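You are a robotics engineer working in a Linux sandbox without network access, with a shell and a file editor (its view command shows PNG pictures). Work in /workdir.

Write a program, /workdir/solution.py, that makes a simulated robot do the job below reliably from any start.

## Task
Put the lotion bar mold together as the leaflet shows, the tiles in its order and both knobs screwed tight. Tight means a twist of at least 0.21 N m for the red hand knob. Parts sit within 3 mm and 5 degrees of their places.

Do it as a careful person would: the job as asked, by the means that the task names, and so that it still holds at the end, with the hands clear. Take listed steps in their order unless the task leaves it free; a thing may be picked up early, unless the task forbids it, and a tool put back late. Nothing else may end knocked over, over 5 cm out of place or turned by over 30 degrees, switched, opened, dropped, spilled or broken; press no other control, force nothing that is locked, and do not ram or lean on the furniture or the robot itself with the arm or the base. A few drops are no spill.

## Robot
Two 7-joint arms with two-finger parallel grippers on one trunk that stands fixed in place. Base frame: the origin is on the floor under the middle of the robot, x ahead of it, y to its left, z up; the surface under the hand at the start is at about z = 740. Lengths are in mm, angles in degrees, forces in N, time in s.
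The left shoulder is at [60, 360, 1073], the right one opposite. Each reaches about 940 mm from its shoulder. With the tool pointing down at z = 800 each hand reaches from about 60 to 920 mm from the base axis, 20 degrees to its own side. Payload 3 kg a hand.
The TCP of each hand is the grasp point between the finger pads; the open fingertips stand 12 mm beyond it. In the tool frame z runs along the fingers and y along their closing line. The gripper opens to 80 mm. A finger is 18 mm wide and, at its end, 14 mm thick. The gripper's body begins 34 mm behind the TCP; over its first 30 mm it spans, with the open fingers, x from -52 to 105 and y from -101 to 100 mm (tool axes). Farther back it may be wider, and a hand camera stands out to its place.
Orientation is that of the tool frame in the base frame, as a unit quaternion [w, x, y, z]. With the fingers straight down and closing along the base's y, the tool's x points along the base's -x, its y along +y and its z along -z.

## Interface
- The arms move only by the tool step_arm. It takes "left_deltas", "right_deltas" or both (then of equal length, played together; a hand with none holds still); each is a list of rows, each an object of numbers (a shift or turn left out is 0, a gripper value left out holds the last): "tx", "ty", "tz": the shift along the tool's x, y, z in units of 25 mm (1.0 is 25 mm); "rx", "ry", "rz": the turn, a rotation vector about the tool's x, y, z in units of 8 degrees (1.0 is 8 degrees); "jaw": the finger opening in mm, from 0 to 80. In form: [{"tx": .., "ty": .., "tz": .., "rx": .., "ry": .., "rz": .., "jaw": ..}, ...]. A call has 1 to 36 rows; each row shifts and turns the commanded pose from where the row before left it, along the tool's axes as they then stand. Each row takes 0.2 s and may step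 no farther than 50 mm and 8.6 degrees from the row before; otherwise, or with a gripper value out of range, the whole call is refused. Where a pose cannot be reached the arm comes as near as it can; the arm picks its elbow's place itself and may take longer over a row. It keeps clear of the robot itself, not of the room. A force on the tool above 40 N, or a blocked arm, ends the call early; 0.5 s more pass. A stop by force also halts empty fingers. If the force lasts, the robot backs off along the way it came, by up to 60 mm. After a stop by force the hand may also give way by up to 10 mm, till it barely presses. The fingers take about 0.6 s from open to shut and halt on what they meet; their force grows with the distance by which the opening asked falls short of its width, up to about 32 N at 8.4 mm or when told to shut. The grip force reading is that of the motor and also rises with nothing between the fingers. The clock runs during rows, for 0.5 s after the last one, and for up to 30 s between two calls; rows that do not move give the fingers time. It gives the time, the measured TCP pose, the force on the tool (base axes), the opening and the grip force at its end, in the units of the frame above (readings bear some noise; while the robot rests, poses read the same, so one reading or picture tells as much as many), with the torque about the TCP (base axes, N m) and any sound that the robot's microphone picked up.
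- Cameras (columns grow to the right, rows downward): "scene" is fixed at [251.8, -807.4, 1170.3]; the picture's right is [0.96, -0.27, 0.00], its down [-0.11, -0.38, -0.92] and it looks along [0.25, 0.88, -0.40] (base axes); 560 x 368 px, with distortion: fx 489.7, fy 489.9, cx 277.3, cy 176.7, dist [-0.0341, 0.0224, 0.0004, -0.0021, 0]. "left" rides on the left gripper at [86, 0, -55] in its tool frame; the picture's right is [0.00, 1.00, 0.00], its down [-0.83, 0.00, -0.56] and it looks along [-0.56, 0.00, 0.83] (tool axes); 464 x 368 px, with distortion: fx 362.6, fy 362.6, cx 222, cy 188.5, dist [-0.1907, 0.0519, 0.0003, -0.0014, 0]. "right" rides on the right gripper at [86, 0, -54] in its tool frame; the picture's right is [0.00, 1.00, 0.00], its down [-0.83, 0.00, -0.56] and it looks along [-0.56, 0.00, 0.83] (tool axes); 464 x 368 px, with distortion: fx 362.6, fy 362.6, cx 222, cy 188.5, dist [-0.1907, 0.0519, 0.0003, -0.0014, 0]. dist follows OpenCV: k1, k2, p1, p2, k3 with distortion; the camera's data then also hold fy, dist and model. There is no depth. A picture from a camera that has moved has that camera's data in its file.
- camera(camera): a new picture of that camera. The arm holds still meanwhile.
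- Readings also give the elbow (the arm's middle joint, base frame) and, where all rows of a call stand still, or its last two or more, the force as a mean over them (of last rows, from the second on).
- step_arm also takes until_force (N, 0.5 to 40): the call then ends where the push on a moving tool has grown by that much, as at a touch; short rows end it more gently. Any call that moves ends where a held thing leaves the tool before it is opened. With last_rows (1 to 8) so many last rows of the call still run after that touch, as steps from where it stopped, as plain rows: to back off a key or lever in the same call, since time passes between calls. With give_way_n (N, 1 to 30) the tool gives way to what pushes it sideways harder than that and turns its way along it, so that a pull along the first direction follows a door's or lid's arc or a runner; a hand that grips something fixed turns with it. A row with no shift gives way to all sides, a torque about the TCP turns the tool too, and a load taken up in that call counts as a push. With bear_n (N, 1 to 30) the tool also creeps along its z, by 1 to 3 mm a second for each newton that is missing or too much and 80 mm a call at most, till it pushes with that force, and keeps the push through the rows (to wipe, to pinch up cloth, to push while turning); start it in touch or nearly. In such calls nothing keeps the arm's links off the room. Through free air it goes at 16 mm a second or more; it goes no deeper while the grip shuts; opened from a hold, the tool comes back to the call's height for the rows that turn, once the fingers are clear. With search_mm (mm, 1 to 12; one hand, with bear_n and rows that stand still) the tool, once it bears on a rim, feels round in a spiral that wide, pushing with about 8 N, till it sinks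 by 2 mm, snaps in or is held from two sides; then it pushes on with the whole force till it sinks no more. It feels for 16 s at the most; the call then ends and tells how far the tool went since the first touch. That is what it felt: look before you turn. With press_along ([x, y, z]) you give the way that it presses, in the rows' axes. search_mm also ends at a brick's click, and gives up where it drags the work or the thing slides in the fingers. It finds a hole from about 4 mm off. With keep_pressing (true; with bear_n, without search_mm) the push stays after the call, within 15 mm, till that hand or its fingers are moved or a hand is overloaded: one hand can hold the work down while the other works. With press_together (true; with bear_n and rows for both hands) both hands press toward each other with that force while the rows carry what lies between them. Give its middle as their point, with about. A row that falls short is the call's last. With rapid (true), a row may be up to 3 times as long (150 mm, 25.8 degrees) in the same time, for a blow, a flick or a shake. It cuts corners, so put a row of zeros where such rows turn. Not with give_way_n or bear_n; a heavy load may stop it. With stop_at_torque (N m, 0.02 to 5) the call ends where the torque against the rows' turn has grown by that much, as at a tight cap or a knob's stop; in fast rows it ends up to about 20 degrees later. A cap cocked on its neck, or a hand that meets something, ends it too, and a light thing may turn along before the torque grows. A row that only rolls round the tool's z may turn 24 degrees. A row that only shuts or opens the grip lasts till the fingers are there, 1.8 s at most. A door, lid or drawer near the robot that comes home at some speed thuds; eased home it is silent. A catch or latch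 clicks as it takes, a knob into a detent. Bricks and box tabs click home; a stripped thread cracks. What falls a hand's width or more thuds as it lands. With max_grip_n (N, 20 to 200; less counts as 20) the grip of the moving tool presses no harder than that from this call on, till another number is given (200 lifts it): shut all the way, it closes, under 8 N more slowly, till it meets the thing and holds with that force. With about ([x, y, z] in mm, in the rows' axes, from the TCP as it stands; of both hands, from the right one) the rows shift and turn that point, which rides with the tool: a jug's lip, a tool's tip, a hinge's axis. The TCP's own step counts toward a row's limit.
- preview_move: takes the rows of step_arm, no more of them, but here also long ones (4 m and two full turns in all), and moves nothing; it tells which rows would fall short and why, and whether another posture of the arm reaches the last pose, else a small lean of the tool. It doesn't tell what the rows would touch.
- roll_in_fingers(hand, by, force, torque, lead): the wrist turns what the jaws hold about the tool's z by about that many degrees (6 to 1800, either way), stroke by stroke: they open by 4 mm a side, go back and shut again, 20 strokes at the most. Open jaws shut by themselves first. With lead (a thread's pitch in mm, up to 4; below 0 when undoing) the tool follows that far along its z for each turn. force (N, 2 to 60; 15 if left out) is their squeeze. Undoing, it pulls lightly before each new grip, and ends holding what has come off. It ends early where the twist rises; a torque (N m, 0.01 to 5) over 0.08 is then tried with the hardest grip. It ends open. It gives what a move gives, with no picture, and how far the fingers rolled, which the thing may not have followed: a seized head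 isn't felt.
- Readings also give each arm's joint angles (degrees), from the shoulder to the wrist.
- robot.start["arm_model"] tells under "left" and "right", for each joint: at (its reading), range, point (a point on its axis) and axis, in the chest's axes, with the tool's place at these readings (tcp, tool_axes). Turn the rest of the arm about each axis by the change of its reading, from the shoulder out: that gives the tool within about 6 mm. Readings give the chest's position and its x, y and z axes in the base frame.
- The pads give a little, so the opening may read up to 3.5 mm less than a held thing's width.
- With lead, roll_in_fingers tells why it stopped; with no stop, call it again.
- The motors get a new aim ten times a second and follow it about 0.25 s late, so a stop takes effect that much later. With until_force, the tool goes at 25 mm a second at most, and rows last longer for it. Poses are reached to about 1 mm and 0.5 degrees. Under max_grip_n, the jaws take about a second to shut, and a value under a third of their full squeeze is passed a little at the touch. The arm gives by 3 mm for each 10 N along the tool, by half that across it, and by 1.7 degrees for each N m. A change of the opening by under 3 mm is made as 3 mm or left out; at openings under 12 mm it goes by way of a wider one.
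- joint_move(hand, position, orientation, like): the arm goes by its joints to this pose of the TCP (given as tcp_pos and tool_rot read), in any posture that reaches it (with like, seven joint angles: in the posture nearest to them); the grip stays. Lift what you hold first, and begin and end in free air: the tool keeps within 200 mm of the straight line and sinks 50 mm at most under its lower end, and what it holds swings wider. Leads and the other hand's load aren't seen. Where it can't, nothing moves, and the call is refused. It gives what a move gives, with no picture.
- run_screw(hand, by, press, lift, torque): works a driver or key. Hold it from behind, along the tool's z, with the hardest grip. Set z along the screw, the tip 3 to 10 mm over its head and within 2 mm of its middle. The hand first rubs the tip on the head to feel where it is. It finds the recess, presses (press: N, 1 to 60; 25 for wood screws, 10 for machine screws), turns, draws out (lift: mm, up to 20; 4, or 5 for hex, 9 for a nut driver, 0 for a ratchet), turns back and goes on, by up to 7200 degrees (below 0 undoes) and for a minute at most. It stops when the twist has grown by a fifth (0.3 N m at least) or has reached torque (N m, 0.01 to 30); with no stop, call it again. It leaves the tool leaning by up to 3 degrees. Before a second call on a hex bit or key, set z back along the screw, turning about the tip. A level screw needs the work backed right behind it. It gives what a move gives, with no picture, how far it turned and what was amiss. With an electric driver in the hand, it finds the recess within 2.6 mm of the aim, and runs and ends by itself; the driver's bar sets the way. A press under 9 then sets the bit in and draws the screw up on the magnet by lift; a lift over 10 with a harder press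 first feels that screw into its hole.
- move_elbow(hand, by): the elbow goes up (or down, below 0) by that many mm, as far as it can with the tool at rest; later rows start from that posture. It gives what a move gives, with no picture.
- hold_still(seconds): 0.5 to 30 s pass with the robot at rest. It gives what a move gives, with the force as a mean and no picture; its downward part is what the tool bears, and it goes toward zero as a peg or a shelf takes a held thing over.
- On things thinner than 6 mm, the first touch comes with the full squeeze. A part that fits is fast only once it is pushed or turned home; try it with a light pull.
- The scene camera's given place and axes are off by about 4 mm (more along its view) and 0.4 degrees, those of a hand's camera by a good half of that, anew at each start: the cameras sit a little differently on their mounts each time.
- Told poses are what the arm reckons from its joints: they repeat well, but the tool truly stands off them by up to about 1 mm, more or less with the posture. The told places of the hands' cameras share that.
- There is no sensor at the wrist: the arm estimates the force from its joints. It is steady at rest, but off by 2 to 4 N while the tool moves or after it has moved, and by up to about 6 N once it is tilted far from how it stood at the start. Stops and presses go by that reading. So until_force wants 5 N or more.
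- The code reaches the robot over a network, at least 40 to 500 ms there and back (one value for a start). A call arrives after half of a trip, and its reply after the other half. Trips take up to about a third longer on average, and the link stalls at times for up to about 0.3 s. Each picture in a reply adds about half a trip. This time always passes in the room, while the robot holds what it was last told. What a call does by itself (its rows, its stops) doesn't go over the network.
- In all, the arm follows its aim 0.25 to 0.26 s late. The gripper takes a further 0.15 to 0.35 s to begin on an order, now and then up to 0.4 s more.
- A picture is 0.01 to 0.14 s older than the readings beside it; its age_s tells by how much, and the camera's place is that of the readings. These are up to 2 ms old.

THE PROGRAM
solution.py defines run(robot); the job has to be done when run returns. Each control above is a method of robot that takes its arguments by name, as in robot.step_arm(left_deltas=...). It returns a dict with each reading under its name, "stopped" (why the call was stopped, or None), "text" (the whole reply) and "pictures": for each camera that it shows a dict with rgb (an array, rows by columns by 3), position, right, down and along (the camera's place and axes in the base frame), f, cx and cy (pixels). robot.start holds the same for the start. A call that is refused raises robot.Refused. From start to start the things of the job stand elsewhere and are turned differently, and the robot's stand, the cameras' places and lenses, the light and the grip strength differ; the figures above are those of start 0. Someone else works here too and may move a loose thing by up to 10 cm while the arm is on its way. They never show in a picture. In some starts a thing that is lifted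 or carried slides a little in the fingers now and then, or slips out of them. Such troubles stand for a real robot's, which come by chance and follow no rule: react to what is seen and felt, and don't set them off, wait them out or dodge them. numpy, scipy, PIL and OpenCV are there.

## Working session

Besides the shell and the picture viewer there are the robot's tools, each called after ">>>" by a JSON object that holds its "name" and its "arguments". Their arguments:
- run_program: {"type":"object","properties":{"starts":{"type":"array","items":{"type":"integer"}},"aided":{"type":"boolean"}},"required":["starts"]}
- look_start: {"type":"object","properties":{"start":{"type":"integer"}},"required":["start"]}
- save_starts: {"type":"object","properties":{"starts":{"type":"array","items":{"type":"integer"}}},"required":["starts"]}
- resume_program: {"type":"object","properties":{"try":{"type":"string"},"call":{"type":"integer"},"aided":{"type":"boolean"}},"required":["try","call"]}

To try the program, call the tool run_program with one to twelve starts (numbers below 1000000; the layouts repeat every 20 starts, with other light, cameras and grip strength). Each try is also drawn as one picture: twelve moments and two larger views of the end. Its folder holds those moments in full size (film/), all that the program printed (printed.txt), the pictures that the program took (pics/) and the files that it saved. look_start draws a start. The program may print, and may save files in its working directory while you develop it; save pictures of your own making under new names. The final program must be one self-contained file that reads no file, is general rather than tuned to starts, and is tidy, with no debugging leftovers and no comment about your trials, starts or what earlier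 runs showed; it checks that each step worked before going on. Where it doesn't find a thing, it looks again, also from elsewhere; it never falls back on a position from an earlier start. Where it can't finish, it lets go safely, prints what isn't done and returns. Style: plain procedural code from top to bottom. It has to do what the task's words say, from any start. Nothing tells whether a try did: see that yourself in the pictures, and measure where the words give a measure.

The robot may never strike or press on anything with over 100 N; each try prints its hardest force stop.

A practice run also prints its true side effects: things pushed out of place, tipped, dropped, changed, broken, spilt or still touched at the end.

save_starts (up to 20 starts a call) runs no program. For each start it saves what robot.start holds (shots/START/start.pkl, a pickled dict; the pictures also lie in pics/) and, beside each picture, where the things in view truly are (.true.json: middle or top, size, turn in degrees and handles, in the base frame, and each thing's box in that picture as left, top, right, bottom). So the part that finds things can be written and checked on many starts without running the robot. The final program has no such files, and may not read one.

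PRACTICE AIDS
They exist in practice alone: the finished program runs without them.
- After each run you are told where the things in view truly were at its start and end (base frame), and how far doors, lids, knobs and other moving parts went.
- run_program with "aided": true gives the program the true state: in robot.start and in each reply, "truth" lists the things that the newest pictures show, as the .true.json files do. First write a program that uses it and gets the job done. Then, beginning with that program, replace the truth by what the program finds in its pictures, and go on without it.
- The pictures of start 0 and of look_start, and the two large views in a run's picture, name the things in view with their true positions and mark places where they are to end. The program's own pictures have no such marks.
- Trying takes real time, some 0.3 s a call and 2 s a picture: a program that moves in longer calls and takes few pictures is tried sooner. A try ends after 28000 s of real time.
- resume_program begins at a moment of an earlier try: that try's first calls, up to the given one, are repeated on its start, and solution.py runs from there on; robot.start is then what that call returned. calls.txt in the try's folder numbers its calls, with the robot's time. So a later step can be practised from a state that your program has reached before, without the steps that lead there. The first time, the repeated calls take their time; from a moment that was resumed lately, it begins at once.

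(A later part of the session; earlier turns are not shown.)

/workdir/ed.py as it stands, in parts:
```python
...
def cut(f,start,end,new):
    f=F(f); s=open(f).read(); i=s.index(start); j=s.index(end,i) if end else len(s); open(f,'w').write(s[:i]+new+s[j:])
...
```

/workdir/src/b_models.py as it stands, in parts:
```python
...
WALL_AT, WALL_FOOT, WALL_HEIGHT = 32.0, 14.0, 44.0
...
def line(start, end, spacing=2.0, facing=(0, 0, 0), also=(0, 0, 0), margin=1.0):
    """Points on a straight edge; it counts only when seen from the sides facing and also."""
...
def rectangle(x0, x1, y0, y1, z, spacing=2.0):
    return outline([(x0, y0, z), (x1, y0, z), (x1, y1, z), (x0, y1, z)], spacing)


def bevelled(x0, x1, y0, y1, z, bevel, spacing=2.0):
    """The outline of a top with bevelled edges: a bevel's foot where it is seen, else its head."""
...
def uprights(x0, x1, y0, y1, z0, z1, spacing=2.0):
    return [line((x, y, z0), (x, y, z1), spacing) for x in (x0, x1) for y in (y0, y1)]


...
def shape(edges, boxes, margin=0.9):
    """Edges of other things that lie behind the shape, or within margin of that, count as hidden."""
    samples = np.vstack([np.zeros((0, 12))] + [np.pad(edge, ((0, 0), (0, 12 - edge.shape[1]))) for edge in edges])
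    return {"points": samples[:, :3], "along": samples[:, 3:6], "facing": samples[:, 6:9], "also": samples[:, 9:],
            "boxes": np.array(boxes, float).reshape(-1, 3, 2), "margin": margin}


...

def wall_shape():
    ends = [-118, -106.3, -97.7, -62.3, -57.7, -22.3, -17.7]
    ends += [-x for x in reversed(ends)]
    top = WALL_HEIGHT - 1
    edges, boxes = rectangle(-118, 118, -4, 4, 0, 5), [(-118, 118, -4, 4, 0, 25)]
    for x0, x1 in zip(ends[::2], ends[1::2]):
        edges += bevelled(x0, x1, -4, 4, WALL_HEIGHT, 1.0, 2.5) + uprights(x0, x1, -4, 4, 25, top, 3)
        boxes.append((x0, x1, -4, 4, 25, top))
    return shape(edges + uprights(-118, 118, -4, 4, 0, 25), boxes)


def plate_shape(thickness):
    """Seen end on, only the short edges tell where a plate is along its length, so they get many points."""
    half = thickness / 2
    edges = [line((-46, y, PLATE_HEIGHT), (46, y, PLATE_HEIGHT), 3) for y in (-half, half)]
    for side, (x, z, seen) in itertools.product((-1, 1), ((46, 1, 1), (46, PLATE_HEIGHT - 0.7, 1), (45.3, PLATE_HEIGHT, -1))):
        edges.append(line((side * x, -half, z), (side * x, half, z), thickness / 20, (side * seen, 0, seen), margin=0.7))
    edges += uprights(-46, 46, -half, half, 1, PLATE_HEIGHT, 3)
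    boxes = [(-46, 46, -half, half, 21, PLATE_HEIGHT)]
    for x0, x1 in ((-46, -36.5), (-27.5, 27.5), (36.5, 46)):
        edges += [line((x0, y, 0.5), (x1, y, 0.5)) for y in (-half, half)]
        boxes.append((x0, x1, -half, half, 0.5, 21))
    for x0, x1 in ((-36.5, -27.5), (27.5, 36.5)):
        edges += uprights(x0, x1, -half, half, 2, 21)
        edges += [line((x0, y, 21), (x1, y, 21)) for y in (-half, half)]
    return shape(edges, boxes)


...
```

```bash
cd /workdir && cat src/h_measure*
```

```text
# ---------------------------------------------------------------- surveying and measuring

STOCK = {("frame", "dark"): 1, ("wall", "pale"): 2, ("end", "teal"): 2, ("divider", "pale"): 4, ("knob", "red"): 2,
         **{("tile", colour): 1 for colour in TILE_COLOURS}}
LOOKOUTS = {"left": ((430, 290, 1110, 28), (530, 420, 1110, 28), (530, 160, 1110, 28), (560, 130, 1060, 5), (560, 380, 1060, 5)),
            "right": ((430, -110, 1110, 28), (530, -240, 1110, 28), (530, 20, 1110, 28), (560, 50, 1060, 5), (560, -200, 1060, 5))}
# how far over its seat a part begins to engage
ENTRY = {"tile": 5, "wall": 6, "end": 38, "divider": 38, "frame": 21, "knob": 13}
# while the mold's fit is poorer than the first figure, a search of that handicap and width follows
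MOLD_SEARCHES = ((1, 0, None), (1, 0, (1, 1, 3, 0, 0, 0.4)), (0.75, 0.06, (5, 5, 2, 0, 0, 1)),
                 (0.55, 0.07, (12, 12, 0, 0, 0, 5)), (0.52, 0.1, (28, 28, 0, 0, 0, 10)))


def new_thing(kind, pose, colour=None):
    return {"kind": kind, "pose": pose, "colour": colour, "seat": None, "inspected": kind not in LIES and lean(pose) < 4,
            "trouble": {"left": 0.0, "right": 0.5}}


def seated(job):
    return [thing for thing in job["things"] if thing["seat"] is not None]


def loose(job, kind, colour):
    return [thing for thing in job["things"] if (thing["kind"], thing["colour"]) == (kind, colour) and thing["seat"] is None]


def missing(job, kind, colour):
    """How many parts of a kind are nowhere to be seen."""
    return STOCK[kind, colour] - sum((thing["kind"], thing["colour"]) == (kind, colour) for thing in job["things"])


def mold_shape(job, but=None):
    return joined([(SHAPES[thing["kind"]], thing["seat"]) for thing in seated(job) if thing is not but])


def standing(pose):
    return flat_pose(*pose[:2, 3], BOARD_TOP, heading(pose))


def move_mold(job, pose):
    """Notes where the mold stands, flat on the board."""
    for thing in seated(job):
        thing["pose"] = standing(pose) @ thing["seat"]


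def overview(job):
    """Pictures of the whole table from both hands; each round takes them from other places."""
    views, angle = [], 2.4 * job["rounds"]
    aside = shift(50 * np.sin(angle), 50 * np.cos(angle) - 50, 0)
    for arm in job["arms"]:
        own = []
        for x, y, z, tilt in LOOKOUTS[arm["hand"]]:
            travel(job, arm, aside @ tool_pose(x, y, z, 25 * np.sin(angle), tilt), jaw=OPEN)
            own.append(look(arm))
        if arm["mount"] is MOUNT:
            arm["mount"], arm["gain"] = camera_mount(own), white_balance(own)
        views += [make_view(view["picture"], view["opening"], arm["mount"], arm["gain"]) for view in own]
    job["rounds"] += 1
    return views


def stripe_in_front(views, pose):
    """The base's pose, turned so that its red stripe lies at its -y."""
    def redness(turned):
        points = apply(turned, [(x, -46, BASE_TOP) for x in range(-90, 91, 5)])
        return sum((sample(colour_map(view, "red"), project(view, points)[None])[0] * in_sight(view, points, ())).sum()
                   for view in views)
    return max((pose, pose @ turn(z=180)), key=redness)


def find_scene(job, views):
    """Finds the leaflet and the board. Tells whether both were found."""
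    leaflet, order = read_leaflet(views)
    board = find_board(views)
    if leaflet is not None and board is not None:
        job["order"], job["board"] = order, new_thing("board", board)
        job["things"] = [new_thing("leaflet", leaflet), job["board"]]
    return job["board"] is not None


def find_mold(job, views):
    """Finds the base with what sits on it, wherever it stands."""
    others = obstacles([thing for thing in job["things"] if thing["kind"] == "leaflet"])
    if any(thing["kind"] == "frame" for thing in seated(job)):
        places = rectangles(overhead(views, "dark", BOARD_TOP + MOLD_TOP + FRAME_THICK, others), (296, 78), WINDOW, 4)
    else:
        wood = overhead(views, "wood", BOARD_TOP + BASE_TOP, others)
        places = rectangles(wood, (300, 100), WINDOW if len(seated(job)) > 3 else (0, 0), 4)
    form, found = mold_shape(job) if job["base"] else SHAPES["base"], []
    for score, x, y, yaw in places:
        guess = stripe_in_front(views, flat_pose(x, y, BOARD_TOP, yaw))
        pose, share = fit(views, form, guess, others, search=(6, 6, 6, 0, 0, 0), freedom=(5, 5, 5, 0.3, 0.3, 3))
        if share > 0.4:
            found.append((score * share, stripe_in_front(views, standing(pose))))
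    if found and job["base"] is None:
        job["base"] = dict(new_thing("base", np.eye(4)), seat=np.eye(4))
        job["things"].append(job["base"])
    if found:
        move_mold(job, max(found, key=lambda pair: pair[0])[1])


def find_loose(job, views):
    """Forgets the loose parts and finds them anew."""
    job["things"] = [thing for thing in job["things"] if thing["colour"] is None or thing["seat"] is not None]
    for kind, colour in STOCK:
        count = missing(job, kind, colour)
        others = obstacles([thing for thing in job["things"] if thing["kind"] in ("leaflet", "base", "wall")
                            or thing["seat"] is not None])
        poses = find_parts(views, kind, colour, count, others) if count else []
        if kind in PLATES:
            poses = [standing(pose) if abs(pose[2, 3] - BOARD_TOP) < 6 else pose for pose in poses]
        if kind + " stand" in SHAPES:
            stands = [thing["pose"] for thing in job["things"] if thing["kind"] == kind + " stand"]
            job["things"] += [new_thing(kind + " stand", pose) for pose in poses if len(stands) < count
                              and all(length(difference(pose, stand)[:2]) > 25 for stand in stands)]
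        if kind in PLATES and len(poses) < count:
            poses += find_fallen(views, kind, colour, count - len(poses), others + [(SHAPES[kind], pose) for pose in poses])
        job["things"] += [new_thing(kind, pose, colour) for pose in poses]


def viewpoints(job, arm, target, distance):
    """Two tool poses from which the camera sees the target from different sides."""
    others, points, poses = obstacles(job["things"]), hand_points(OPEN)[::3], []
    for yaw, tilt in itertools.product(range(0, 360, 15), (0, 15)):
        tool = tool_pose(0, 0, 0, yaw, tilt)
        camera = tool @ MOUNT
        tool[:3, 3] = target - distance * camera[:3, 2] - camera[:3, 3]
        eye = {"camera": tool @ MOUNT}
        blocked = any(hidden(eye, target[None] + (0, 0, 12), form, pose, 0)[0] and length(pose[:3, 3] - target) > 25
                      for form, pose in others)
        if room(apply(tool, points), others) > 20:
            poses.append((effort(arm["hand"], tool) + tilt / 15 + 3 * blocked, yaw, tool))
    pairs = [(a[0] + b[0], a[2], b[2]) for a, b in itertools.combinations(poses, 2) if abs(wrapped(a[1] - b[1])) >= 75]
    return min(pairs, key=lambda pair: pair[0], default=(np.inf,))


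def look_around(job, target, distance):
    """Pictures of the target from two sides, by the empty hand that gets there best."""
    ways = [(viewpoints(job, arm, target, distance), arm) for arm in job["arms"] if arm["load"] is None]
    (cost, *poses), arm = min(ways, key=lambda pair: pair[0][0] + (pair[1]["pose"][2, 3] > HIGH + 40))
    views = []
    for pose in sorted(poses, key=lambda pose: length(difference(pose, arm["pose"])[3:])) if cost < np.inf else ():
        travel(job, arm, pose, jaw=OPEN)
        views.append(look(arm))
    return views


def mold_in_view(job, views, but=None, slack=0.01):
    """The base's pose as these pictures show it, or None. Its edges repeat, so a near fit goes before a far one."""
    form, others = mold_shape(job, but), obstacles(job["things"], *(thing for thing in seated(job) if thing is not but))
    pose, score, freedom = None, 0.0, (4, 4, 1, 0.2, 0.2, 2)
    for enough, handicap, search in MOLD_SEARCHES:
        if views and score < enough:
            found, share = fit(views, form, job["base"]["pose"], others, search, freedom, slack=slack)
            if handicap > 0.06:
                found, share = fit(views, form, found, others, (5, 5, 0, 0, 0, 2), freedom, slack=slack)
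            pose, score = max((pose, score), (found, share - handicap), key=lambda result: result[1])
    if score < 0.36:
        return None
    move_mold(job, pose)
    return pose


def measure_mold(job):
    """Measures the base and what sits on it from close by. Tells whether it was there."""
    return mold_in_view(job, look_around(job, apply(job["base"]["pose"], (0, 0, BASE_TOP)), 260), slack=SLACK) is not None


def survey(job):
    """Looks over the whole table, and finds the mold and the loose parts anew. Tells whether the mold was found."""
    views = overview(job)
    if job["board"] is None and not find_scene(job, views):
        return False
    find_mold(job, views)
    if job["base"] is None:
        return False
    there = measure_mold(job)
    find_loose(job, views)
    return there


def blob(view, colour, point, reach):
    """The patch of a colour that lies nearest to a point, or None if there is none within reach."""
    mask = cv2.morphologyEx(np.uint8(colour_map(view, colour) > 0), cv2.MORPH_CLOSE, np.ones((3, 3)))
    _, labels, stats, centres = cv2.connectedComponentsWithStats(cv2.morphologyEx(mask, cv2.MORPH_OPEN, np.ones((3, 3))))
    scale = view["focal"][0] / length(point - view["camera"][:3, 3])
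    distances = np.linalg.norm(centres - project(view, point[None]), axis=1) / scale
    distances[(stats[:, cv2.CC_STAT_AREA] < 150 * scale ** 2) | (np.arange(len(stats)) == 0)] = np.inf
    return labels == distances.argmin() if distances.min() < reach else None


def overlap(views, masks, kind, pose):
    """How well the part's outline at this pose covers the patches: the shared area over the joint area."""
    shares = []
    for view, mask in zip(views, masks):
        corners = cv2.convexHull(np.int32(16 * project(view, apply(pose, SHAPES[kind]["points"]))))
        drawn = cv2.fillConvexPoly(np.zeros(mask.shape, np.uint8), corners, 1, shift=4) > 0
        shares.append(np.count_nonzero(drawn & mask) / np.count_nonzero(drawn | mask))
    return np.mean(shares)


def hole_shows(views, pose):
    """Above 0 where a knob's dark hole shows as it should at this pose, below 0 where it is missing."""
    votes = []
    for view in views:
        sight = apply(inverse(pose), view["camera"][:3, 3])
        hole, ring = (sample(view["smooth"][..., 0], project(view, apply(pose, circle(0, 0, 0, radius, 16)[0][:, :3]))[None]).mean()
                      for radius in (2.2, 6.7))
        votes.append(np.clip(5 * (0.85 - hole / ring), -1, 1) * (sight[2] < -0.4 * length(sight)))
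    return np.mean(votes)


def lying_pose(views, kind, colour, near, others):
    """The pose of a tile or knob near a point, whichever way up it lies, or None."""
    masks = [blob(view, colour, near, 45) for view in views]
    if any(mask is None for mask in masks):
        return None
    matrix, pull = 0.001 * np.eye(3), 0.001 * near
    for view, mask in zip(views, masks):
        eye = view["camera"][:3, 3]
        ray = on_level(view, np.argwhere(mask).mean(0)[::-1], TABLE)[0] - eye
        across = np.eye(3) - np.outer(ray, ray) / (ray @ ray)
        matrix, pull = matrix + across, pull + across @ eye
    middle = np.linalg.solve(matrix, pull)
    results = []
    for rest in LIES[kind]:
        guesses = [shift(*middle) @ turn(z=yaw) @ rest @ inverse(shift(*MIDDLE[kind])) for yaw in range(0, 360, 10)]
        guess = max(guesses, key=lambda pose: overlap(views, masks, kind, pose))
        pose, share = fit(views, SHAPES[kind], guess, others, (2, 2, 2, 0, 0, 6), (4, 4, 4, 10, 10, 10), slack=SLACK)
        hole = hole_shows(views, pose) if kind == "knob" else 0
        results.append((share + 2 * overlap(views, masks, kind, pose) + 0.3 * hole, pose))
    score, pose = max(results, key=lambda result: result[0])
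    if lean(pose) < (4 if kind == "tile" else 9):
        pose = flat_pose(*pose[:3, 3], heading(pose))
    return pose if score > 1.9 else None


def fallen_pose(views, kind, colour, guess, others):
    """The pose, near guess, of a larger part that lies anyhow, or None."""
    pose, share = fit(views, SHAPES[kind], guess, others, (3, 5, 3, 0, 0, 0), (4, 4, 4, 10, 10, 10), shift(*MIDDLE[kind]), SLACK)
    return pose if share > 0.5 and colour_share(views, kind, colour, pose, others) > 0.6 else None


def inspect(job, part):
    """Looks closely at how a part lies. Tells whether it was there."""
    kind, others = part["kind"], obstacles(job["things"], part)
    near = apply(part["pose"], MIDDLE[kind])
    views = look_around(job, near, 260 if kind in ("wall", "frame") else 200)
    if not views:
        return False
    if kind in LIES:
        pose = lying_pose(views, kind, part["colour"], near, others)
    else:
        pose = fallen_pose(views, kind, part["colour"], part["pose"], others)
    if pose is not None:
        part["pose"], part["inspected"] = pose, True
    return pose is not None


def remeasure(job, views, part, reach):
    """Corrects a resting part's pose, as far as it is free to lie otherwise. Tells whether it was there."""
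    others, tilt = obstacles(job["things"], part), 2 if lean(part["pose"]) > 2 else 0.15
    rise = 3.5 if tilt > 1 or part["kind"] in LIES else 0.8
    level = turn(*rotation_vector(inverse(part["pose"]))) @ turn(z=heading(part["pose"]))
    pose, share = fit(views, SHAPES[part["kind"]], part["pose"], others, search=(reach, reach, rise, 0, 0, reach / 2),
                      freedom=(reach, reach, rise, tilt, tilt, reach), pivot=level, slack=SLACK)
    there = (share > (0.3 if part["kind"] == "knob" else 0.5)
             and colour_share(views, part["kind"], part["colour"], pose, others) > 0.6)
    if there:
        part["pose"] = pose
    return there


def measure_load(arm, views):
    """Corrects the held part's pose in the hand: as gripped, slid, or slid and turned. Tells whether it is there."""
    part, pads, results = arm["load"], inverse(arm["held"]) @ shift(z=5), []
    in_hand = [dict(view, tool=np.eye(4), camera=arm["mount"]) for view in views]
    down = -views[-1]["tool"][2, :3] * (1, 0, 1)
    for handicap, slid, search, (x, z, pitch) in ((0, 0, None, (0.6, 0.6, 0.4)), (0.1, 0, (0, 0, 8, 0, 0, 0), (0.6, 6, 0.4)),
                                                  (0.15, 14, (0, 0, 7, 0, 0, 0), (1, 6, 1)),
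                                                  (0.18, 4, (2, 0, 12, 0, 12, 0), (1.5, 6, 8))):
        pose, share = fit(in_hand, SHAPES[part["kind"]], shift(*slid * down) @ arm["held"], (), search,
                          (x, 0.25, z, 0.15, pitch, 0.15), pads)
        results.append((share * colour_share(in_hand, part["kind"], part["colour"], pose, ()) - handicap, pose))
    score, pose = max(results, key=lambda result: result[0])
    if score > 0.2:
        part["pose"], arm["held"] = views[-1]["tool"] @ pose, pose
    return score > 0.2


def misfit(job, views, part, seat):
    """The pose of a part that is in or over its seat, in the seat's frame, or None."""
    part["pose"] = job["base"]["pose"] @ seat
    mold = mold_in_view(job, views, part)
    if mold is None:
        return None
    form, others, half = SHAPES[part["kind"]], obstacles(job["things"], part), ENTRY[part["kind"]] / 2
    if part["kind"] == "knob":
        freedom = (2, 2, 3, 2, 2, 8)
        pose, _ = max((fit(views, form, mold @ seat @ flat_pose(0, 0, 5, yaw), others, (3, 3, 6, 0, 0, 0), freedom)
                       for yaw in range(-24, 25, 12)), key=lambda result: result[1])
        part["pose"], share = fit(views, form, pose, others, (0.5, 0.5, 0.5, 0, 0, 8), freedom)
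    else:
        freedom = (2, 2, 3, 2, 2, 2)
        home, share = fit(views, form, mold @ seat, others, None, freedom)
        part["pose"], share = max((home, share + 0.05), fit(views, form, mold @ seat @ shift(z=half), others,
                                                            (3, 3, half + 2, 0, 4, 0), freedom), key=lambda result: result[1])
    return inverse(mold @ seat) @ part["pose"] if share > 0.45 else None
```

```bash
cd /workdir && cat src/i_job*
```

```text
# ---------------------------------------------------------------- the job

PRESS_AT = {"tile": [(0, 0, TILE_THICK)], "wall": [(x, 0, WALL_HEIGHT) for x in (-80, 80)],
            "end": [(x, 0, PLATE_HEIGHT) for x in (-16, 16)], "divider": [(x, 0, PLATE_HEIGHT) for x in (-16, 16)],
            "frame": [(x, 0, FRAME_THICK) for x in (-110, 110)]}
# a part that stays less than this over its seat is well started in it
STARTED = {"tile": 4, "wall": 4.5, "end": 16, "divider": 16, "frame": 10, "knob": 10}
KNOB_SEATS = [shift(u, 0, MOLD_TOP + FRAME_THICK) for u in (STUD_AT, -STUD_AT)]
THREAD = 1.25


def let_go(arm, width, back=35):
    """Opens the fingers a little and draws them back off the part."""
    move(arm, jaw=min(max(width + RELEASE_GAP, arm["opening"]), OPEN), rest=2)
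    arm["load"] = None
    move(arm, arm["aim"] @ shift(z=-back), pace=12)


def holding(arm, width):
    return width - min(4, width / 2) < arm["opening"] < width + 5


def pick(job, plan):
    """Grips and lifts the part. Tells how it went: "held", "again" or "lost"."""
    arm, part, grip, width = plan["arm"], plan["part"], plan["grip"], plan["width"]
    planned = part["pose"]
    if not travel(job, arm, raised(shift(z=70) @ planned @ grip, HOVER), jaw=OPEN):
        part["trouble"][arm["hand"]] += 10
        return "again"
    views = [look(arm)]
    if not remeasure(job, views, part, 5):
        return "lost"
    if length(difference(part["pose"], planned)) > 8:
        return "again"
    closing = (part["pose"] @ grip)[:3, 1]
    above = shift(*(22 * ((0, 0, 1) - closing[2] * closing)))
    move(arm, jaw=min(width + PICK_GAP, OPEN), rest=0)
    move(arm, above @ part["pose"] @ grip, pace=15, rest=2)
    if not remeasure(job, views + [look(arm)], part, 1.5):
        return "lost"
    move(arm, part["pose"] @ grip, pace=5, until_force=10)
    if length(difference(arm["pose"], part["pose"] @ grip)[:3]) > 3:
        part["trouble"][arm["hand"]] += 2
        move(arm, above @ arm["aim"], pace=10)
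        return "lost"
    miss = inverse(part["pose"] @ grip) @ arm["pose"]
    arm["load"], arm["held"] = part, inverse(grip @ shift(miss[0, 3], 0, miss[2, 3]) @ turn(y=rotation_vector(miss)[1]))
    stand = vacant_stand(job, part)
    if stand and length(difference(stand["pose"], part["pose"])[:3]) < 6:
        stand["pose"] = flat_pose(*part["pose"][:3, 3], heading(part["pose"]))
    move(arm, jaw=0, rest=2)
    if not holding(arm, width):
        let_go(arm, max(width, arm["opening"]))
        return "lost"
    for giver in job["arms"]:
        if giver is not arm and giver["load"]:
            let_go(giver, giver["opening"] + 6, back=80)
    move(arm, shift(z=25) @ arm["aim"], pace=8)
    return "held"


def set_down(job, arm, width, tilt=0.0):
    """Sets the load down: in a stand if it is held so that it can go there, else on a free spot of the board."""
    part = arm["load"]
    stand = vacant_stand(job, part) if lean(arm["held"]) > 140 else None
    if stand:
        goal = min((stand["pose"] @ turn(z=flip) @ inverse(arm["held"]) for flip in (0, 180)),
                   key=lambda tool: effort(arm["hand"], tool))
    else:
        goal = free_spot(job, arm, tilt)
    level = stand["pose"][2, 3] if stand else BOARD_TOP
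    travel(job, arm, shift(z=20) @ goal)
    if holding(arm, width):
        measure_load(arm, [look(arm)])
        move(arm, shift(z=level - 1 - bottom(part["kind"], goal @ arm["held"])) @ goal, pace=4, until_force=7)
    part["pose"] = arm["pose"] @ arm["held"]
    let_go(arm, width + 6)


def line_up(job, arm, seat, width):
    """Brings the load over its seat. Gives the tool's pose with the load seated, or None."""
    entry, goal = ENTRY[arm["load"]["kind"]], job["base"]["pose"] @ seat @ inverse(arm["held"])
    if not travel(job, arm, shift(z=entry + 35) @ goal):
        return None
    views = [look(arm)]
    for _ in range(3):
        move(arm, shift(z=entry + 11) @ goal, pace=6, until_force=15)
        views.append(look(arm))
        mold = mold_in_view(job, views[-2:], slack=SLACK) if holding(arm, width) and measure_load(arm, views[-2:]) else None
        if mold is None:
            return None
        goal = mold @ seat @ inverse(arm["held"])
        error = difference(goal, views[-1]["tool"])
        if length(error[:2]) < 2.5 and length(error[3:]) < 2:
            break
    return goal


def bear_down(arm, **options):
    rows = {arm["hand"] + "_deltas": [{} for _ in range(8)]}
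    take_reading(arm, arm["robot"].step_arm(**rows, bear_n=10, press_along=(-arm["pose"][2, :3]).tolist(), **options))
    arm["aim"] = arm["pose"]


def push_home(arm, goal, kind):
    """Lowers the load into its seat; if it sticks, presses, and then feels round. Gives how far short it stays."""
    move(arm, shift(z=ENTRY[kind] + 3) @ goal, pace=5)
    move(arm, shift(z=-2) @ goal, pace=3, until_force=8, rest=0)
    for limit, options in ((1.5, {}), (3, {"search_mm": 3})):
        if arm["pose"][2, 3] - goal[2, 3] > limit + 8 * (kind == "knob"):
            bear_down(arm, **options)
    return arm["pose"][2, 3] - goal[2, 3]


def sits(part, seat, off):
    """Tells whether a part is in its seat, and notes it; a knob need only be on its stud."""
    if off is None or lean(off) > 3.5:
        return False
    if part["kind"] == "knob":
        there, place = length(off[:2, 3]) < 3 and off[2, 3] < 9, flat_pose(0, 0, off[2, 3], heading(off))
    else:
        errors = apply(off, PRESS_AT[part["kind"]]) - PRESS_AT[part["kind"]]
        there = length(errors.mean(0)[:2]) < 2.4 and -4 < errors[:, 2].max() < 2 and abs(heading(off)) < 3.5
        place = shift(*off[:2, 3])
    if there:
        part["seat"] = seat @ place
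    return there


def press_down(job, part):
    """Presses with the shut fingers on the higher end of a part that sticks in its seat."""
    spot = max(apply(part["pose"], PRESS_AT[part["kind"]]), key=lambda point: point[2])
    others = obstacles(job["things"], part)
    tools = [tool_pose(*spot + (0, 0, FINGERTIP), heading(part["pose"]) + yaw) for yaw in range(0, 360, 90)]
    arm, tool = min(itertools.product(job["arms"], tools),
                    key=lambda pair: effort(pair[0]["hand"], pair[1]) + crowding(pair[1], 0, others))
    if travel(job, arm, raised(shift(z=20) @ tool, HOVER), jaw=0):
        move(arm, shift(z=6) @ tool, pace=10)
        move(arm, shift(z=-ENTRY[part["kind"]] - 5) @ tool, pace=3, until_force=20, rest=0)
        move(arm, shift(z=30) @ tool, pace=12)


def see_home(job, part, seat):
    """Looks at a part from two sides, and presses it down if it sticks. Tells "seated", "again" or "lost"."""
    middle = apply(job["base"]["pose"] @ seat, np.mean(PRESS_AT.get(part["kind"], [MIDDLE["knob"]]), axis=0))
    for presses_left in (2, 1, 0):
        off = misfit(job, look_around(job, middle, 260 if part["kind"] in ("wall", "frame") else 200), part, seat)
        if off is None:
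            return "lost"
        if sits(part, seat, off):
            return "seated"
        if length(off[:2, 3]) > 3 or off[2, 3] > STARTED[part["kind"]] or part["kind"] == "knob" or not presses_left:
            return "again"
        press_down(job, part)


def insert(job, plan):
    """Puts the load into its seat. Tells "seated", "again" or "lost"."""
    arm, part, seat, width = plan["arm"], plan["part"], plan["seat"], plan["width"]
    for _ in range(3):
        goal = line_up(job, arm, seat, width) if holding(arm, width) else None
        if not holding(arm, width):
            part["pose"], arm["load"] = arm["pose"] @ arm["held"], None
            return "lost"
        if goal is None:
            break
        if push_home(arm, goal, part["kind"]) < STARTED[part["kind"]]:
            let_go(arm, width)
            return see_home(job, part, seat)
        move(arm, shift(z=ENTRY[part["kind"]] + 11) @ goal, pace=6)
    part["trouble"][arm["hand"]] += 2
    set_down(job, arm, width)
    measure_mold(job)
    return "lost"


def hand_over(job, plan):
    """Holds a plate upright in the air, and has the other hand take and insert it. Tells how it went, as insert does."""
    giver, part, then = plan["arm"], plan["part"], plan["then"]
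    swing(giver, plan["shown"])
    for _ in range(3):
        if not holding(giver, plan["width"]) or length(difference(giver["pose"], plan["shown"])) > 10:
            break
        part["pose"] = giver["pose"] @ giver["held"]
        swing(then["arm"], shift(z=120) @ part["pose"] @ then["grip"])
        if pick(job, then) == "held":
            return insert(job, then)
    park(job, then["arm"])
    swing(giver, tool_pose(*HAND_OVER))
    set_down(job, giver, plan["width"])
    return "lost"


def choose(job, parts, seat):
    """The best plan for any of the parts: straight to the seat, else by way of a free spot or of the other hand."""
    best = None
    for part in parts:
        best = seat_plan(job, part, seat, best["cost"] if best else 25) or best
    if parts[0]["kind"] in LIES and (best is None or best["cost"] > 9):
        plans = filter(None, [best] + [regrip_plan(job, part) for part in parts])
        best = min(plans, key=lambda plan: plan["cost"] + 6 * (plan["seat"] is None), default=None)
    if parts[0]["kind"] in PLATES and best is None:
        plans = filter(None, [hand_over_plan(job, part, seat) for part in parts if lean(part["pose"]) > 45])
        best = min(plans, key=lambda plan: plan["cost"], default=None)
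    return best


def search_for(job, part):
    """Looks for a tile or knob where it was last; failing that, and for any other part, all over the table."""
    if part["kind"] in LIES:
        part["pose"] = shift(z=BOARD_TOP - bottom(part["kind"], part["pose"])) @ part["pose"]
    if part["kind"] not in LIES or not inspect(job, part):
        survey(job)


def found_in_seat(job, kind, colour, seat):
    """Looks for a missing part in its seat. Tells whether it is seated there."""
    part = new_thing(kind, job["base"]["pose"] @ seat, colour)
    job["things"].append(part)
    outcome = see_home(job, part, seat)
    if outcome == "lost":
        job["things"].pop()
    return outcome == "seated"


def mount(job, kind, colour, seat):
    """Gets a part of this kind into the seat, first of all one that sticks there. Tells whether it did."""
    for attempt in range(12):
        if attempt and missing(job, kind, colour) and found_in_seat(job, kind, colour, seat):
            return True
        parts = [part for part in loose(job, kind, colour) if part["inspected"] or inspect(job, part)]
        stuck = [part for part in parts if length(difference(part["pose"], job["base"]["pose"] @ seat)[:2]) < 12]
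        plan = choose(job, stuck or parts, seat) if parts else None
        if plan is None:
            survey(job)
            continue
        outcome = pick(job, plan)
        if outcome == "held" and "then" in plan:
            outcome = hand_over(job, plan)
        elif outcome == "held" and plan["seat"] is None:
            set_down(job, plan["arm"], plan["width"], plan["tilt"])
        elif outcome == "held":
            outcome = insert(job, plan)
        if outcome == "seated":
            return True
        if outcome != "again":
            search_for(job, plan["part"])
    return False


def knob_on(job, seat):
    knobs = [thing for thing in seated(job) if thing["kind"] == "knob"]
    return next((knob for knob in knobs if length(difference(knob["seat"], seat)[:2]) < 10), None)


def knob_stays(job, arm, knob, seat):
    """Measures a knob on its stud anew; if it has come off, looks for it."""
    if sits(knob, seat, misfit(job, [look(arm)], knob, seat)) or see_home(job, knob, seat) == "seated":
        return True
    knob["seat"] = None
    search_for(job, knob)
    return False


def turn_knob(job, knob, seat):
    """Screws a knob on by some turns with the hardest grip. Tells whether it is down and turns no further."""
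    tools = [tool_pose(*apply(knob["pose"], (0, 0, 16)), yaw) for yaw in range(0, 360, 15)]
    arm, tool = min(itertools.product(job["arms"], tools), key=lambda pair: effort(pair[0]["hand"], pair[1]))
    travel(job, arm, shift(z=35) @ tool, jaw=48)
    if not knob_stays(job, arm, knob, seat):
        return False
    before = inverse(seat) @ knob["seat"]
    tool[:3, 3] = apply(knob["pose"], (0, 0, 16))
    if not (travel(job, arm, shift(z=35) @ tool, jaw=48) and move(arm, tool, pace=6, until_force=10)):
        move(arm, shift(z=35) @ tool, pace=12)
        return False
    angle = 210.0 + 60 * int(np.clip((before[2, 3] - 2) * 6 / THREAD, 0, 11))
    reply = arm["robot"].roll_in_fingers(hand=arm["hand"], by=angle, lead=THREAD, force=60, torque=0.6)
    take_reading(arm, reply)
    arm["aim"] = arm["pose"]
    let_go(arm, 32)
    if not knob_stays(job, arm, knob, seat):
        return False
    after = inverse(seat) @ knob["seat"]
    tried = abs(wrapped(reply["fingers rolled"], 60)) > 20 or "twist" in (reply["stopped"] or "")
    return tried and after[2, 3] < 3 and abs(wrapped(heading(before) - heading(after), 60)) < 10


def tighten(job):
    """Screws the knobs down by turns, since one alone would lever the frame up. Tells whether both are tight."""
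    tight = 0
    for seat in 14 * KNOB_SEATS:
        if not (knob_on(job, seat) or mount(job, "knob", "red", seat)):
            break
        tight = tight + 1 if turn_knob(job, knob_on(job, seat), seat) else 0
        if tight == 2:
            break
    return tight == 2


def steps(job):
    """The leaflet's steps: a name, the part's kind and colour, and its seat. Plates go to the farthest seat first."""
    stands = [thing["pose"] for thing in job["things"] if thing["kind"] == "divider stand"]
    way = -1 if sum((inverse(job["base"]["pose"]) @ stand)[0, 3] for stand in stands) > 0 else 1
    return ([(f"{colour} tile", "tile", colour, flat_pose(PITCH * (i - 2), 0, BASE_TOP, 90)) for i, colour in enumerate(job["order"])]
            + [("wall", "wall", "pale", shift(0, v, WALL_FOOT)) for v in (WALL_AT, -WALL_AT)]
            + [("end", "end", "teal", flat_pose(way * u, 0, BASE_TOP, 90)) for u in (END_AT, -END_AT)]
            + [("divider", "divider", "pale", flat_pose(way * PITCH * u, 0, BASE_TOP, 90)) for u in (1.5, 0.5, -0.5, -1.5)]
            + [("clamp frame", "frame", "dark", shift(z=MOLD_TOP))] + [("knob", "knob", "red", seat) for seat in KNOB_SEATS])


def prepare(job):
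    """Surveys the table, again from elsewhere while something is missing. Tells whether the work can begin."""
    for _ in range(3):
        ready = survey(job)
        if ready and not any(missing(job, kind, colour) for kind, colour in STOCK):
            break
    return ready


def assemble(job):
    """Does the leaflet's steps in their order. Gives what isn't done, or None."""
    if not prepare(job):
        return "nothing is put together, as the leaflet, the board or the base wasn't found"
    todo = steps(job)
    for index, (name, kind, colour, seat) in enumerate(todo):
        if not mount(job, kind, colour, seat):
            return "still to be fitted and screwed down: " + ", ".join(step[0] for step in todo[index:])
    if not tighten(job):
        return "the knobs aren't tight"
    return None if measure_mold(job) else "the finished mold couldn't be checked"


def run(robot):
    job = {"arms": [new_arm(robot, hand) for hand in SIDE], "things": [], "board": None, "base": None, "rounds": 0}
    try:
        undone = assemble(job)
    except robot.Refused as refusal:
        undone = f"the work was broken off, as the robot refused a call ({refusal})"
    for arm in job["arms"]:
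        if arm["load"]:
            set_down(job, arm, arm["opening"])
        park(job, arm)
    print(f"Not done: {undone}." if undone else "The mold is put together and both knobs are tight.")
```

```bash
cd /workdir && cat t_fall.py dv.py dev_log.py x_drop.py res.sh ed.py; ls runs | tail -40
```

```text
from dv import *
for f in ('/workdir/src/d_find.py',): exec(compile(open(f).read(),f,'exec'))
CASES=[('029_start1000',119,'wall',375),('029_start1000',165,'end',563),('029_start1002',61,'wall',195),('029_start1003',60,'wall',189),('029_start1003',82,'wall',267),('029_start1005',150,'divider',531),('029_start1005',167,'divider',531),('029_start1006',58,'wall',181),('029_start1007',86,'wall',276),('029_start1007',108,'wall',352),('030_start90',80,'end',265),('024_start68',97,'divider',320),('023_start53',105,'divider',356)]
def case(ci):
    run,n,kind,call=CASES[ci]; run='runs/'+run; views=[vv(run,m) for m in range(n,n+10)]; colour='teal' if kind=='end' else 'pale'
    job=state(run,call); things=[t for t in job['things'] if not (t['kind']==kind and t['seat'] is None)]
    cnt=STOCK[kind,colour]-sum(t['kind']==kind for t in things)
    oth=obstacles([t for t in things if t['kind'] in('leaflet','base','wall') or t['seat'] is not None])
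    things+= [new_thing(kind,p,colour) for p in find_parts(views,kind,colour,cnt,oth)]
    return run,views,things,kind,colour
if __name__=='__main__':
    ims=[]
    for ci in map(int,sys.argv[2:]):
        run,views,things,kind,colour=case(ci)
        _fp=fallen_pose; res=[]
        def fallen_pose(*a):
            r=_fp(*a); res.append(r); return r
        t=time.time(); p=find_fallen(views,things,kind,colour); fallen_pose=_fp
        T={tuple(np.round(t_['centre']).astype(int).tolist()) for v in views for t_ in (v['truth'] or []) if kind in t_['name'] and not any(abs(t_['centre'][2]-z)<0.8 for z in (772,769,786,789))}
        print(ci,run[5:],kind,sum(t_['kind']==kind for t_ in things),T,[(apply(q,MIDDLE[kind]).round().astype(int).tolist(),round(lean(q)),round(float(s),2)) for q,s in res],round(time.time()-t),flush=True)
        if not res: continue
        p=max(res,key=lambda r:r[1])[0]; c=apply(p,MIDDLE[kind])
        vs=sorted(views,key=lambda v:length(project(v,c[None])[0]-v['centre']))[:2]
        for v in vs:
            q=project(v,c[None])[0]; h=130 if kind=='wall' else 65; sc=195/h
            im=draw(v,[(SHAPES[kind],p)],sc,obstacles(things),rot=False)
            ims.append(cv2.rotate(cv2.getRectSubPix(im,(390,300),tuple(map(float,q*sc))),cv2.ROTATE_180))
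    sheet(ims,sys.argv[1],4)
import glob,pickle,json,sys,time
for f in sorted(glob.glob('/workdir/src/[a-z]_*.py')): exec(compile(open(f).read(),f,'exec'))
np.set_printoptions(suppress=True,linewidth=200,precision=2)
def lv(run,n,mount=None):
    r=pickle.load(open(f'{run}/{n}.pkl','rb')); h,p=list(r['pictures'].items())[0]
    return make_view(p,r['read'][h+'_width'] if 'read' in r else 80,MOUNT if mount is None else mount)
def draw(view,items,scale=2,others=(),rot=True):
    im=cv2.resize(view['rgb'].astype(np.uint8)[:,:,::-1],None,fx=scale,fy=scale,interpolation=cv2.INTER_CUBIC)
    for i,(form,pose) in enumerate(items):
        pr=edge_probes(view,form,pose,[o for j,o in enumerate(items) if j!=i]+list(others),3)
        if not len(pr['points']): continue
        off,w=nearest_edges(pr,1.5)
        for p,o,ww in zip(pr['pixels'],off,w):
            q=(p+0.5)*scale-0.5
            cv2.circle(im,(int(q[0]*16),int(q[1]*16)),14,(0,255,0) if abs(o)<0.8 and ww>0.2 else (0,0,255),-1,cv2.LINE_AA,4)
    return cv2.rotate(im,cv2.ROTATE_180) if rot else im
def sheet(ims,out,cols):
    ims=list(ims)
    while len(ims)%cols: ims.append(ims[0]*0)
    cv2.imwrite(out,np.vstack([np.hstack(ims[i:i+cols]) for i in range(0,len(ims),cols)]))
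def vv(run,n,mount=None):
    r=pickle.load(open(f'{run}/v{n:03d}.pkl','rb'))
    v=make_view(r['picture'],r['opening'],r['mount'] if mount is None else mount,1.0 if r.get('gain') is None else r['gain']); v['hand']=r['hand']; v['truth']=r.get('truth'); v['n']=n
    return v
def survey_views(run):
    out=[]
    for ns in ((0,1,2,3),(4,5,6,7)):
        raw=[vv(run,n) for n in ns]; m=camera_mount(raw); g=white_balance(raw)
        for n in ns:
            r=pickle.load(open(f'{run}/v{n:03d}.pkl','rb')); v=make_view(r['picture'],r['opening'],m,g); v['gain']=g; out.append(v)
    return out
def truth(s):
    T={}
    for f in glob.glob(f'/workdir/shots/{s%20}/pics/*.true.json'):
        d=json.load(open(f))
        for t in (d if isinstance(d,list) else d['things']):
            if t['centre'] not in [u['centre'] for u in T.get(t['name'],[])]: T.setdefault(t['name'],[]).append(t)
    return T
def srun(s): return f'/workdir/runs/{"008" if s<30 else "009"}_start{s}'
def fits(run):
    f=open(run+'/fits.pkl','rb'); out=[]
    while True:
        try: out.append(pickle.load(f))
        except EOFError: return out
def form_of(k): return SHAPES[k]
def state(run,call): return pickle.load(open(f'{run}/state{call:04d}.pkl','rb'))[1]
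# ---- development hooks
import pickle as _pk, time as _time, base64 as _b64, zlib as _zl
np.set_printoptions(suppress=True, linewidth=220, precision=2)
_LOG = open("log.txt", "w")
_N = {"view": 0, "call": 0, "t": 0}
def log(*a):
    print(f"[{_N['call']} {_N['t']:.0f}s]", *a, file=_LOG, flush=True)
class _Spy:
    def __init__(self, robot): self._r = robot; self.start = robot.start; self.Refused = robot.Refused
    def __getattr__(self, name):
        f = getattr(self._r, name)
        def g(**k):
            _N["call"] += 1
            try: r = f(**k)
            except self._r.Refused as e:
                log("EVENT REFUSED", name, str(e)[:200].replace(" ", "_")); raise
            _N["t"] = r.get("time_s", _N["t"]); _N["last"] = r
            if name == "camera":
                _N["pic"] = r["pictures"]
                if "truth" in r: _N["truth"] = r["truth"]
            else:
                rest = " / ".join(l for l in r["text"].splitlines() if not l.startswith(("left_", "right_", "chest", "time_s", "stopped", "left joints", "right joints", "stops so far")))
                st = (r["stopped"] or "")
                if name not in ("step_arm", "joint_move") or rest or (st and "by as much as was asked" not in st):
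                    log("  REPLY", name, {a: b for a, b in k.items() if "deltas" not in a}, st[:300], "|", rest)
            return r
        return g
def _short(x):
    if isinstance(x, np.ndarray) and x.shape == (4, 4): return f"<{x[:3,3].round(1)} h{heading(x):.1f} l{lean(x):.1f}>"
    if isinstance(x, dict) and "hand" in x and "aim" in x: return x["hand"]
    if isinstance(x, dict) and "kind" in x: return f"{x['colour']} {x['kind']} {_short(x['pose'])}"
    if isinstance(x, dict) and "grip" in x: return f"PLAN {_short(x['part'])} {x['arm']['hand']} cost {x.get('cost', 0):.1f} grip {_short(x['grip'])} w{x['width']} tilt {x.get('tilt')} seat {_short(x['seat'])}"
    if isinstance(x, dict): return ""
    if isinstance(x, (list, tuple)): return "[" + " ".join(_short(y) for y in x[:6] if not isinstance(y, tuple)) + "]"
    if isinstance(x, float): return f"{x:.2f}"
    return str(x)
def _wrap(name, args=True):
    f = globals()[name]
    def g(*a, **k):
        t = _time.process_time(); r = f(*a, **k)
        log(name.upper(), *([_short(x) for x in a] if args else []), "->", _short(r), f"({_time.process_time() - t:.1f}s)")
        return r
    globals()[name] = g
for _n in ("choose", "pick", "insert", "sits", "push_home", "measure_mold", "inspect", "free_spot", "line_up", "misfit", "turn_knob", "search_for", "set_down", "see_home", "press_down", "hand_over", "found_in_seat", "find_mold"):
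    if _n in globals(): _wrap(_n, _n not in ("choose", "pick", "insert", "hand_over"))
_move, _look, _new_arm = move, look, new_arm
def new_arm(robot, hand): return _new_arm(_Spy(robot), hand)
def move(arm, *path, **k):
    goal = path[-1] if path else arm["aim"]
    ok = _move(arm, *path, **k)
    log(" move", arm["hand"][0], goal[:3, 3].round(1), "miss", difference(arm["pose"], goal), "F", arm["force"], "w", arm["opening"], "elb", np.round(_N["last"][arm["hand"] + "_elbow"]), "q", np.round(_N["last"][arm["hand"] + "_joint angles"]).astype(int), k, "" if ok else "NOT")
    return ok
def look(arm):
    v = _look(arm)
    v["n"] = _N["view"]; _N["view"] += 1
    _pk.dump({"picture": _N["pic"][arm["hand"]], "opening": arm["opening"], "mount": arm["mount"], "hand": arm["hand"], "truth": _N.get("truth"), "gain": arm.get("gain")}, open(f"v{v['n']:03d}.pkl", "wb"))
    log(" look", v["n"])
    return v
_swing = swing
def swing(arm, goal):
    _swing(arm, goal)
    log(" swing", arm["hand"][0], raised(goal, HIGH)[:3, 3].round(1), "miss", difference(arm["pose"], raised(goal, HIGH)), "q", np.round(arm["joints"]).astype(int))
_bear_down = bear_down
def bear_down(arm, **k):
    a = arm["pose"]; _bear_down(arm, **k); log("EVENT", ("search" if k else "bear") + "(" + ",".join(f"{x:.0f}" for x in difference(arm["pose"], a)[:3]) + ")")
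_measure_load = measure_load
def measure_load(arm, views):
    a = arm["held"]; r = _measure_load(arm, views); d = difference(arm["held"], a)
    if not r or length(d[:3]) > 2 or length(d[3:]) > 2: log("EVENT", f"slid({d[0]:.0f},{d[2]:.0f},{d[4]:.0f})" if r else "load-unseen")
    return r
_fit = fit
def _kind(form): return next((a for a, b in SHAPES.items() if b is form), "mold")
def fit(views, form, guess, others, search, freedom, pivot=np.eye(4), slack=0.01):
    k = dict(search=search, freedom=freedom, pivot=pivot, slack=slack)
    r = _fit(views, form, guess, others, **k)
    if all("n" in v for v in views):
        l = inverse(guess) @ r[0]
        log("   fit", _kind(form), [v["n"] for v in views], np.r_[l[:3, 3], rotation_vector(l)], round(r[1], 2))
        _pk.dump(([v["n"] for v in views], _kind(form), guess, r, [(_kind(f), p) for f, p in others], k), _FITLOG); _FITLOG.flush()
    return r
_FITLOG = open("fits.pkl", "wb")
_find_loose = find_loose
def find_loose(job, views):
    r = _find_loose(job, views)
    log("FOUND", "; ".join(f"{t['colour']} {t['kind']} {t['pose'][:3,3].round().astype(int)}" for t in job["things"] if t["colour"] and t["seat"] is None))
    return r
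_mount = mount
def mount(job, kind, colour, *a):
    state = dict(job, arms=[{k: v for k, v in arm.items() if k != "robot"} for arm in job["arms"]])
    _pk.dump((_N["call"], state), open(f"state{_N['call']:04d}.pkl", "wb"))
    log("MOUNT", kind, colour)
    return _mount(job, kind, colour, *a)
_tighten = tighten
def tighten(job):
    state = dict(job, arms=[{k: v for k, v in arm.items() if k != "robot"} for arm in job["arms"]])
    _pk.dump((_N["call"], state), open(f"state{_N['call']:04d}.pkl", "wb"))
    log("MOUNT tighten")
    return _tighten(job)
_prepare, _steps = prepare, steps
def prepare(job):
    if "_STATE" not in globals(): return _prepare(job)
    _N["call"], old = _pk.loads(_zl.decompress(_b64.b64decode(_STATE)))
    for arm, new in zip(old["arms"], job["arms"]): arm["robot"] = new["robot"]
    job.update(old)
    return True
def steps(job): return _steps(job)[len(seated(job)) - 1:]
# ---- experiment: lets parts fall on their way (never in the final program)
import random as _rnd
_DROP = {"kinds": {"divider": 0.6, "end": 0.6, "wall": 0.6, "frame": 0.7, "tile": 0.3, "knob": 0.5}, "armed": None, "done": set()}
_pick0, _move0, _mount0 = pick, move, mount
def pick(job, plan):
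    r = _pick0(job, plan)
    key = len(seated(job))
    if not _DROP.get("seeded"): _rnd.seed(int(job["arms"][0]["mount"][0, 3] * 1e6)); _DROP["seeded"] = True
    if r == "held" and key not in _DROP["done"] and "truth" in plan["arm"]["robot"].start:
        _DROP["done"].add(key)
        if _rnd.random() < _DROP["kinds"][plan["part"]["kind"]]: _DROP["armed"] = _rnd.uniform(20, 150)
    return r
def move(arm, *path, **k):
    if _DROP["armed"] is None or arm["load"] is None: return _move0(arm, *path, **k)
    far, _DROP["armed"] = _DROP["armed"], None
    poses = [arm["aim"]]
    for goal in path:
        if not np.allclose(goal, poses[-1]): poses += between(poses[-1], goal, 40.0)
    way = np.cumsum([length(difference(b, a)[:3]) for a, b in zip(poses, poses[1:])])
    n = min(int(np.searchsorted(way, far)), len(way) - 1)
    rows = rows_through(poses)[:n + 3]
    rows[max(n - 1, 0)]["jaw"] = min(80, arm["opening"] + 14)
    take_reading(arm, arm["robot"].step_arm(**{arm["hand"] + "_deltas": rows}))
    take_reading(arm, arm["robot"].step_arm(**{arm["hand"] + "_deltas": [{"jaw": 0.0}, {}]}))
    arm["aim"] = arm["pose"]
    log("EVENT", f"DROP({far:.0f})")
    return False
def mount(job, kind, colour, seat):
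    ok = _mount0(job, kind, colour, seat)
    if not ok: log("EVENT", "GAVEUP")
    return ok
#!/bin/bash
# usage: res.sh runs/NNN_startS CALL [extra]: dev build that resumes from the saved state
python - "$1" "$2" > tmp/state.py <<'P'
import sys,zlib,base64
print("_STATE =", repr(base64.b64encode(zlib.compress(open(f"{sys.argv[1]}/state{int(sys.argv[2]):04d}.pkl","rb").read())).decode()))
P
./build.sh dev_log.py tmp/state.py ${@:3}
def sub(f,a,b,n=1):
    f=F(f); s=open(f).read(); assert s.count(a)>=1,(f,a); open(f,'w').write(s.replace(a,b) if n==0 else s.replace(a,b,n))
def cut(f,start,end,new):
    f=F(f); s=open(f).read(); i=s.index(start); j=s.index(end,i) if end else len(s); open(f,'w').write(s[:i]+new+s[j:])
def F(f):
    import glob
    return glob.glob(f'/workdir/src/{f}_*.py')[0] if len(f)==1 else f
023_start61
023_start63
023_start66
023_start67
024_start68
024_start69
024_start70
024_start71
024_start72
024_start73
024_start74
024_start75
024_start76
024_start77
024_start78
024_start79
025_start68
026_start68
027_start68
028_start68
029_start1000
029_start1001
029_start1002
029_start1003
029_start1004
029_start1005
029_start1006
029_start1007
030_start80
030_start81
030_start82
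030_start83
030_start84
030_start85
030_start86
030_start87
030_start88
030_start89
030_start90
030_start91
```

```bash
cd /workdir && cp -r src src_v30 && python - <<'E'
from ed import *
cut('b','def wall_shape','def plate_shape','''def wall_shape():
    ends = [-118, -106.3, -97.7, -62.3, -57.7, -22.3, -17.7]
    ends += [-x for x in reversed(ends)]
    top, notch = WALL_HEIGHT - 1, 25.3
    edges, boxes = rectangle(-118, 118, -4, 4, 0.6, 3), [(-118, 118, -4, 4, 0.6, notch)]
    for x0, x1 in zip(ends[::2], ends[1::2]):
        edges += bevelled(x0, x1, -4, 4, WALL_HEIGHT, 1.0, 2.5) + uprights(x0, x1, -4, 4, notch, top, 3)
        boxes.append((x0, x1, -4, 4, notch, top))
    edges += [line((x0, y, notch), (x1, y, notch)) for x0, x1 in zip(ends[1::2], ends[2::2]) for y in (-4, 4)]
    return shape(edges + uprights(-118, 118, -4, 4, 1, notch), boxes)


''')
cut('h','def fallen_pose','def inspect','')
E
cat par.sh; (python t_fall.py tmp/a.png 0 2 3 4 > tmp/o1.txt 2>&1 & python t_fall.py tmp/b.png 7 8 9 > tmp/o2.txt 2>&1; wait); cat tmp/o1.txt tmp/o2.txt
```

```text
#!/bin/bash
# usage: par.sh script.py a b c ... : runs script once per argument in parallel, output in order
s=$1; shift; for a in "$@"; do echo $a; done | OMP_NUM_THREADS=1 OPENBLAS_NUM_THREADS=1 xargs -P $(nproc) -I{} sh -c "python $s {} > tmp/par_\$(echo {} | tr / _).txt 2>&1"; for a in "$@"; do cat tmp/par_$(echo $a | tr / _).txt; done
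0 029_start1000 wall 1 {(402, -56, 766)} [([399, -54, 760], 81, 0.51), ([399, -54, 761], 83, 0.51), ([339, 63, 756], 44, 0.31)] 12
2 029_start1002 wall 1 {(455, 88, 771)} [([458, 91, 763], 41, 0.51), ([463, 90, 747], 92, 0.67), ([389, 125, 758], 133, 0.29)] 10
3 029_start1003 wall 1 {(438, 38, 758)} [([438, 37, 758], 91, 0.67), ([438, 37, 758], 92, 0.68), ([444, 159, 746], 93, 0.31)] 13
4 029_start1003 wall 1 {(421, 42, 744)} [([421, 41, 747], 91, 0.65), ([421, 41, 747], 91, 0.65), ([421, 41, 747], 89, 0.65)] 16
7 029_start1006 wall 1 {(536, -35, 771)} [([536, -32, 757], 54, 0.32), ([536, -32, 759], 54, 0.34), ([440, 105, 755], 47, 0.42)] 12
8 029_start1007 wall 1 {(533, 138, 766)} [([533, 139, 763], 101, 0.65), ([533, 138, 765], 103, 0.71), ([484, 345, 759], 28, 0.47)] 15
9 029_start1007 wall 2 {(537, 143, 766)} [([536, 146, 749], 98, 0.44), ([535, 145, 753], 96, 0.45), ([828, 384, 764], 5, 0.45)] 13
```

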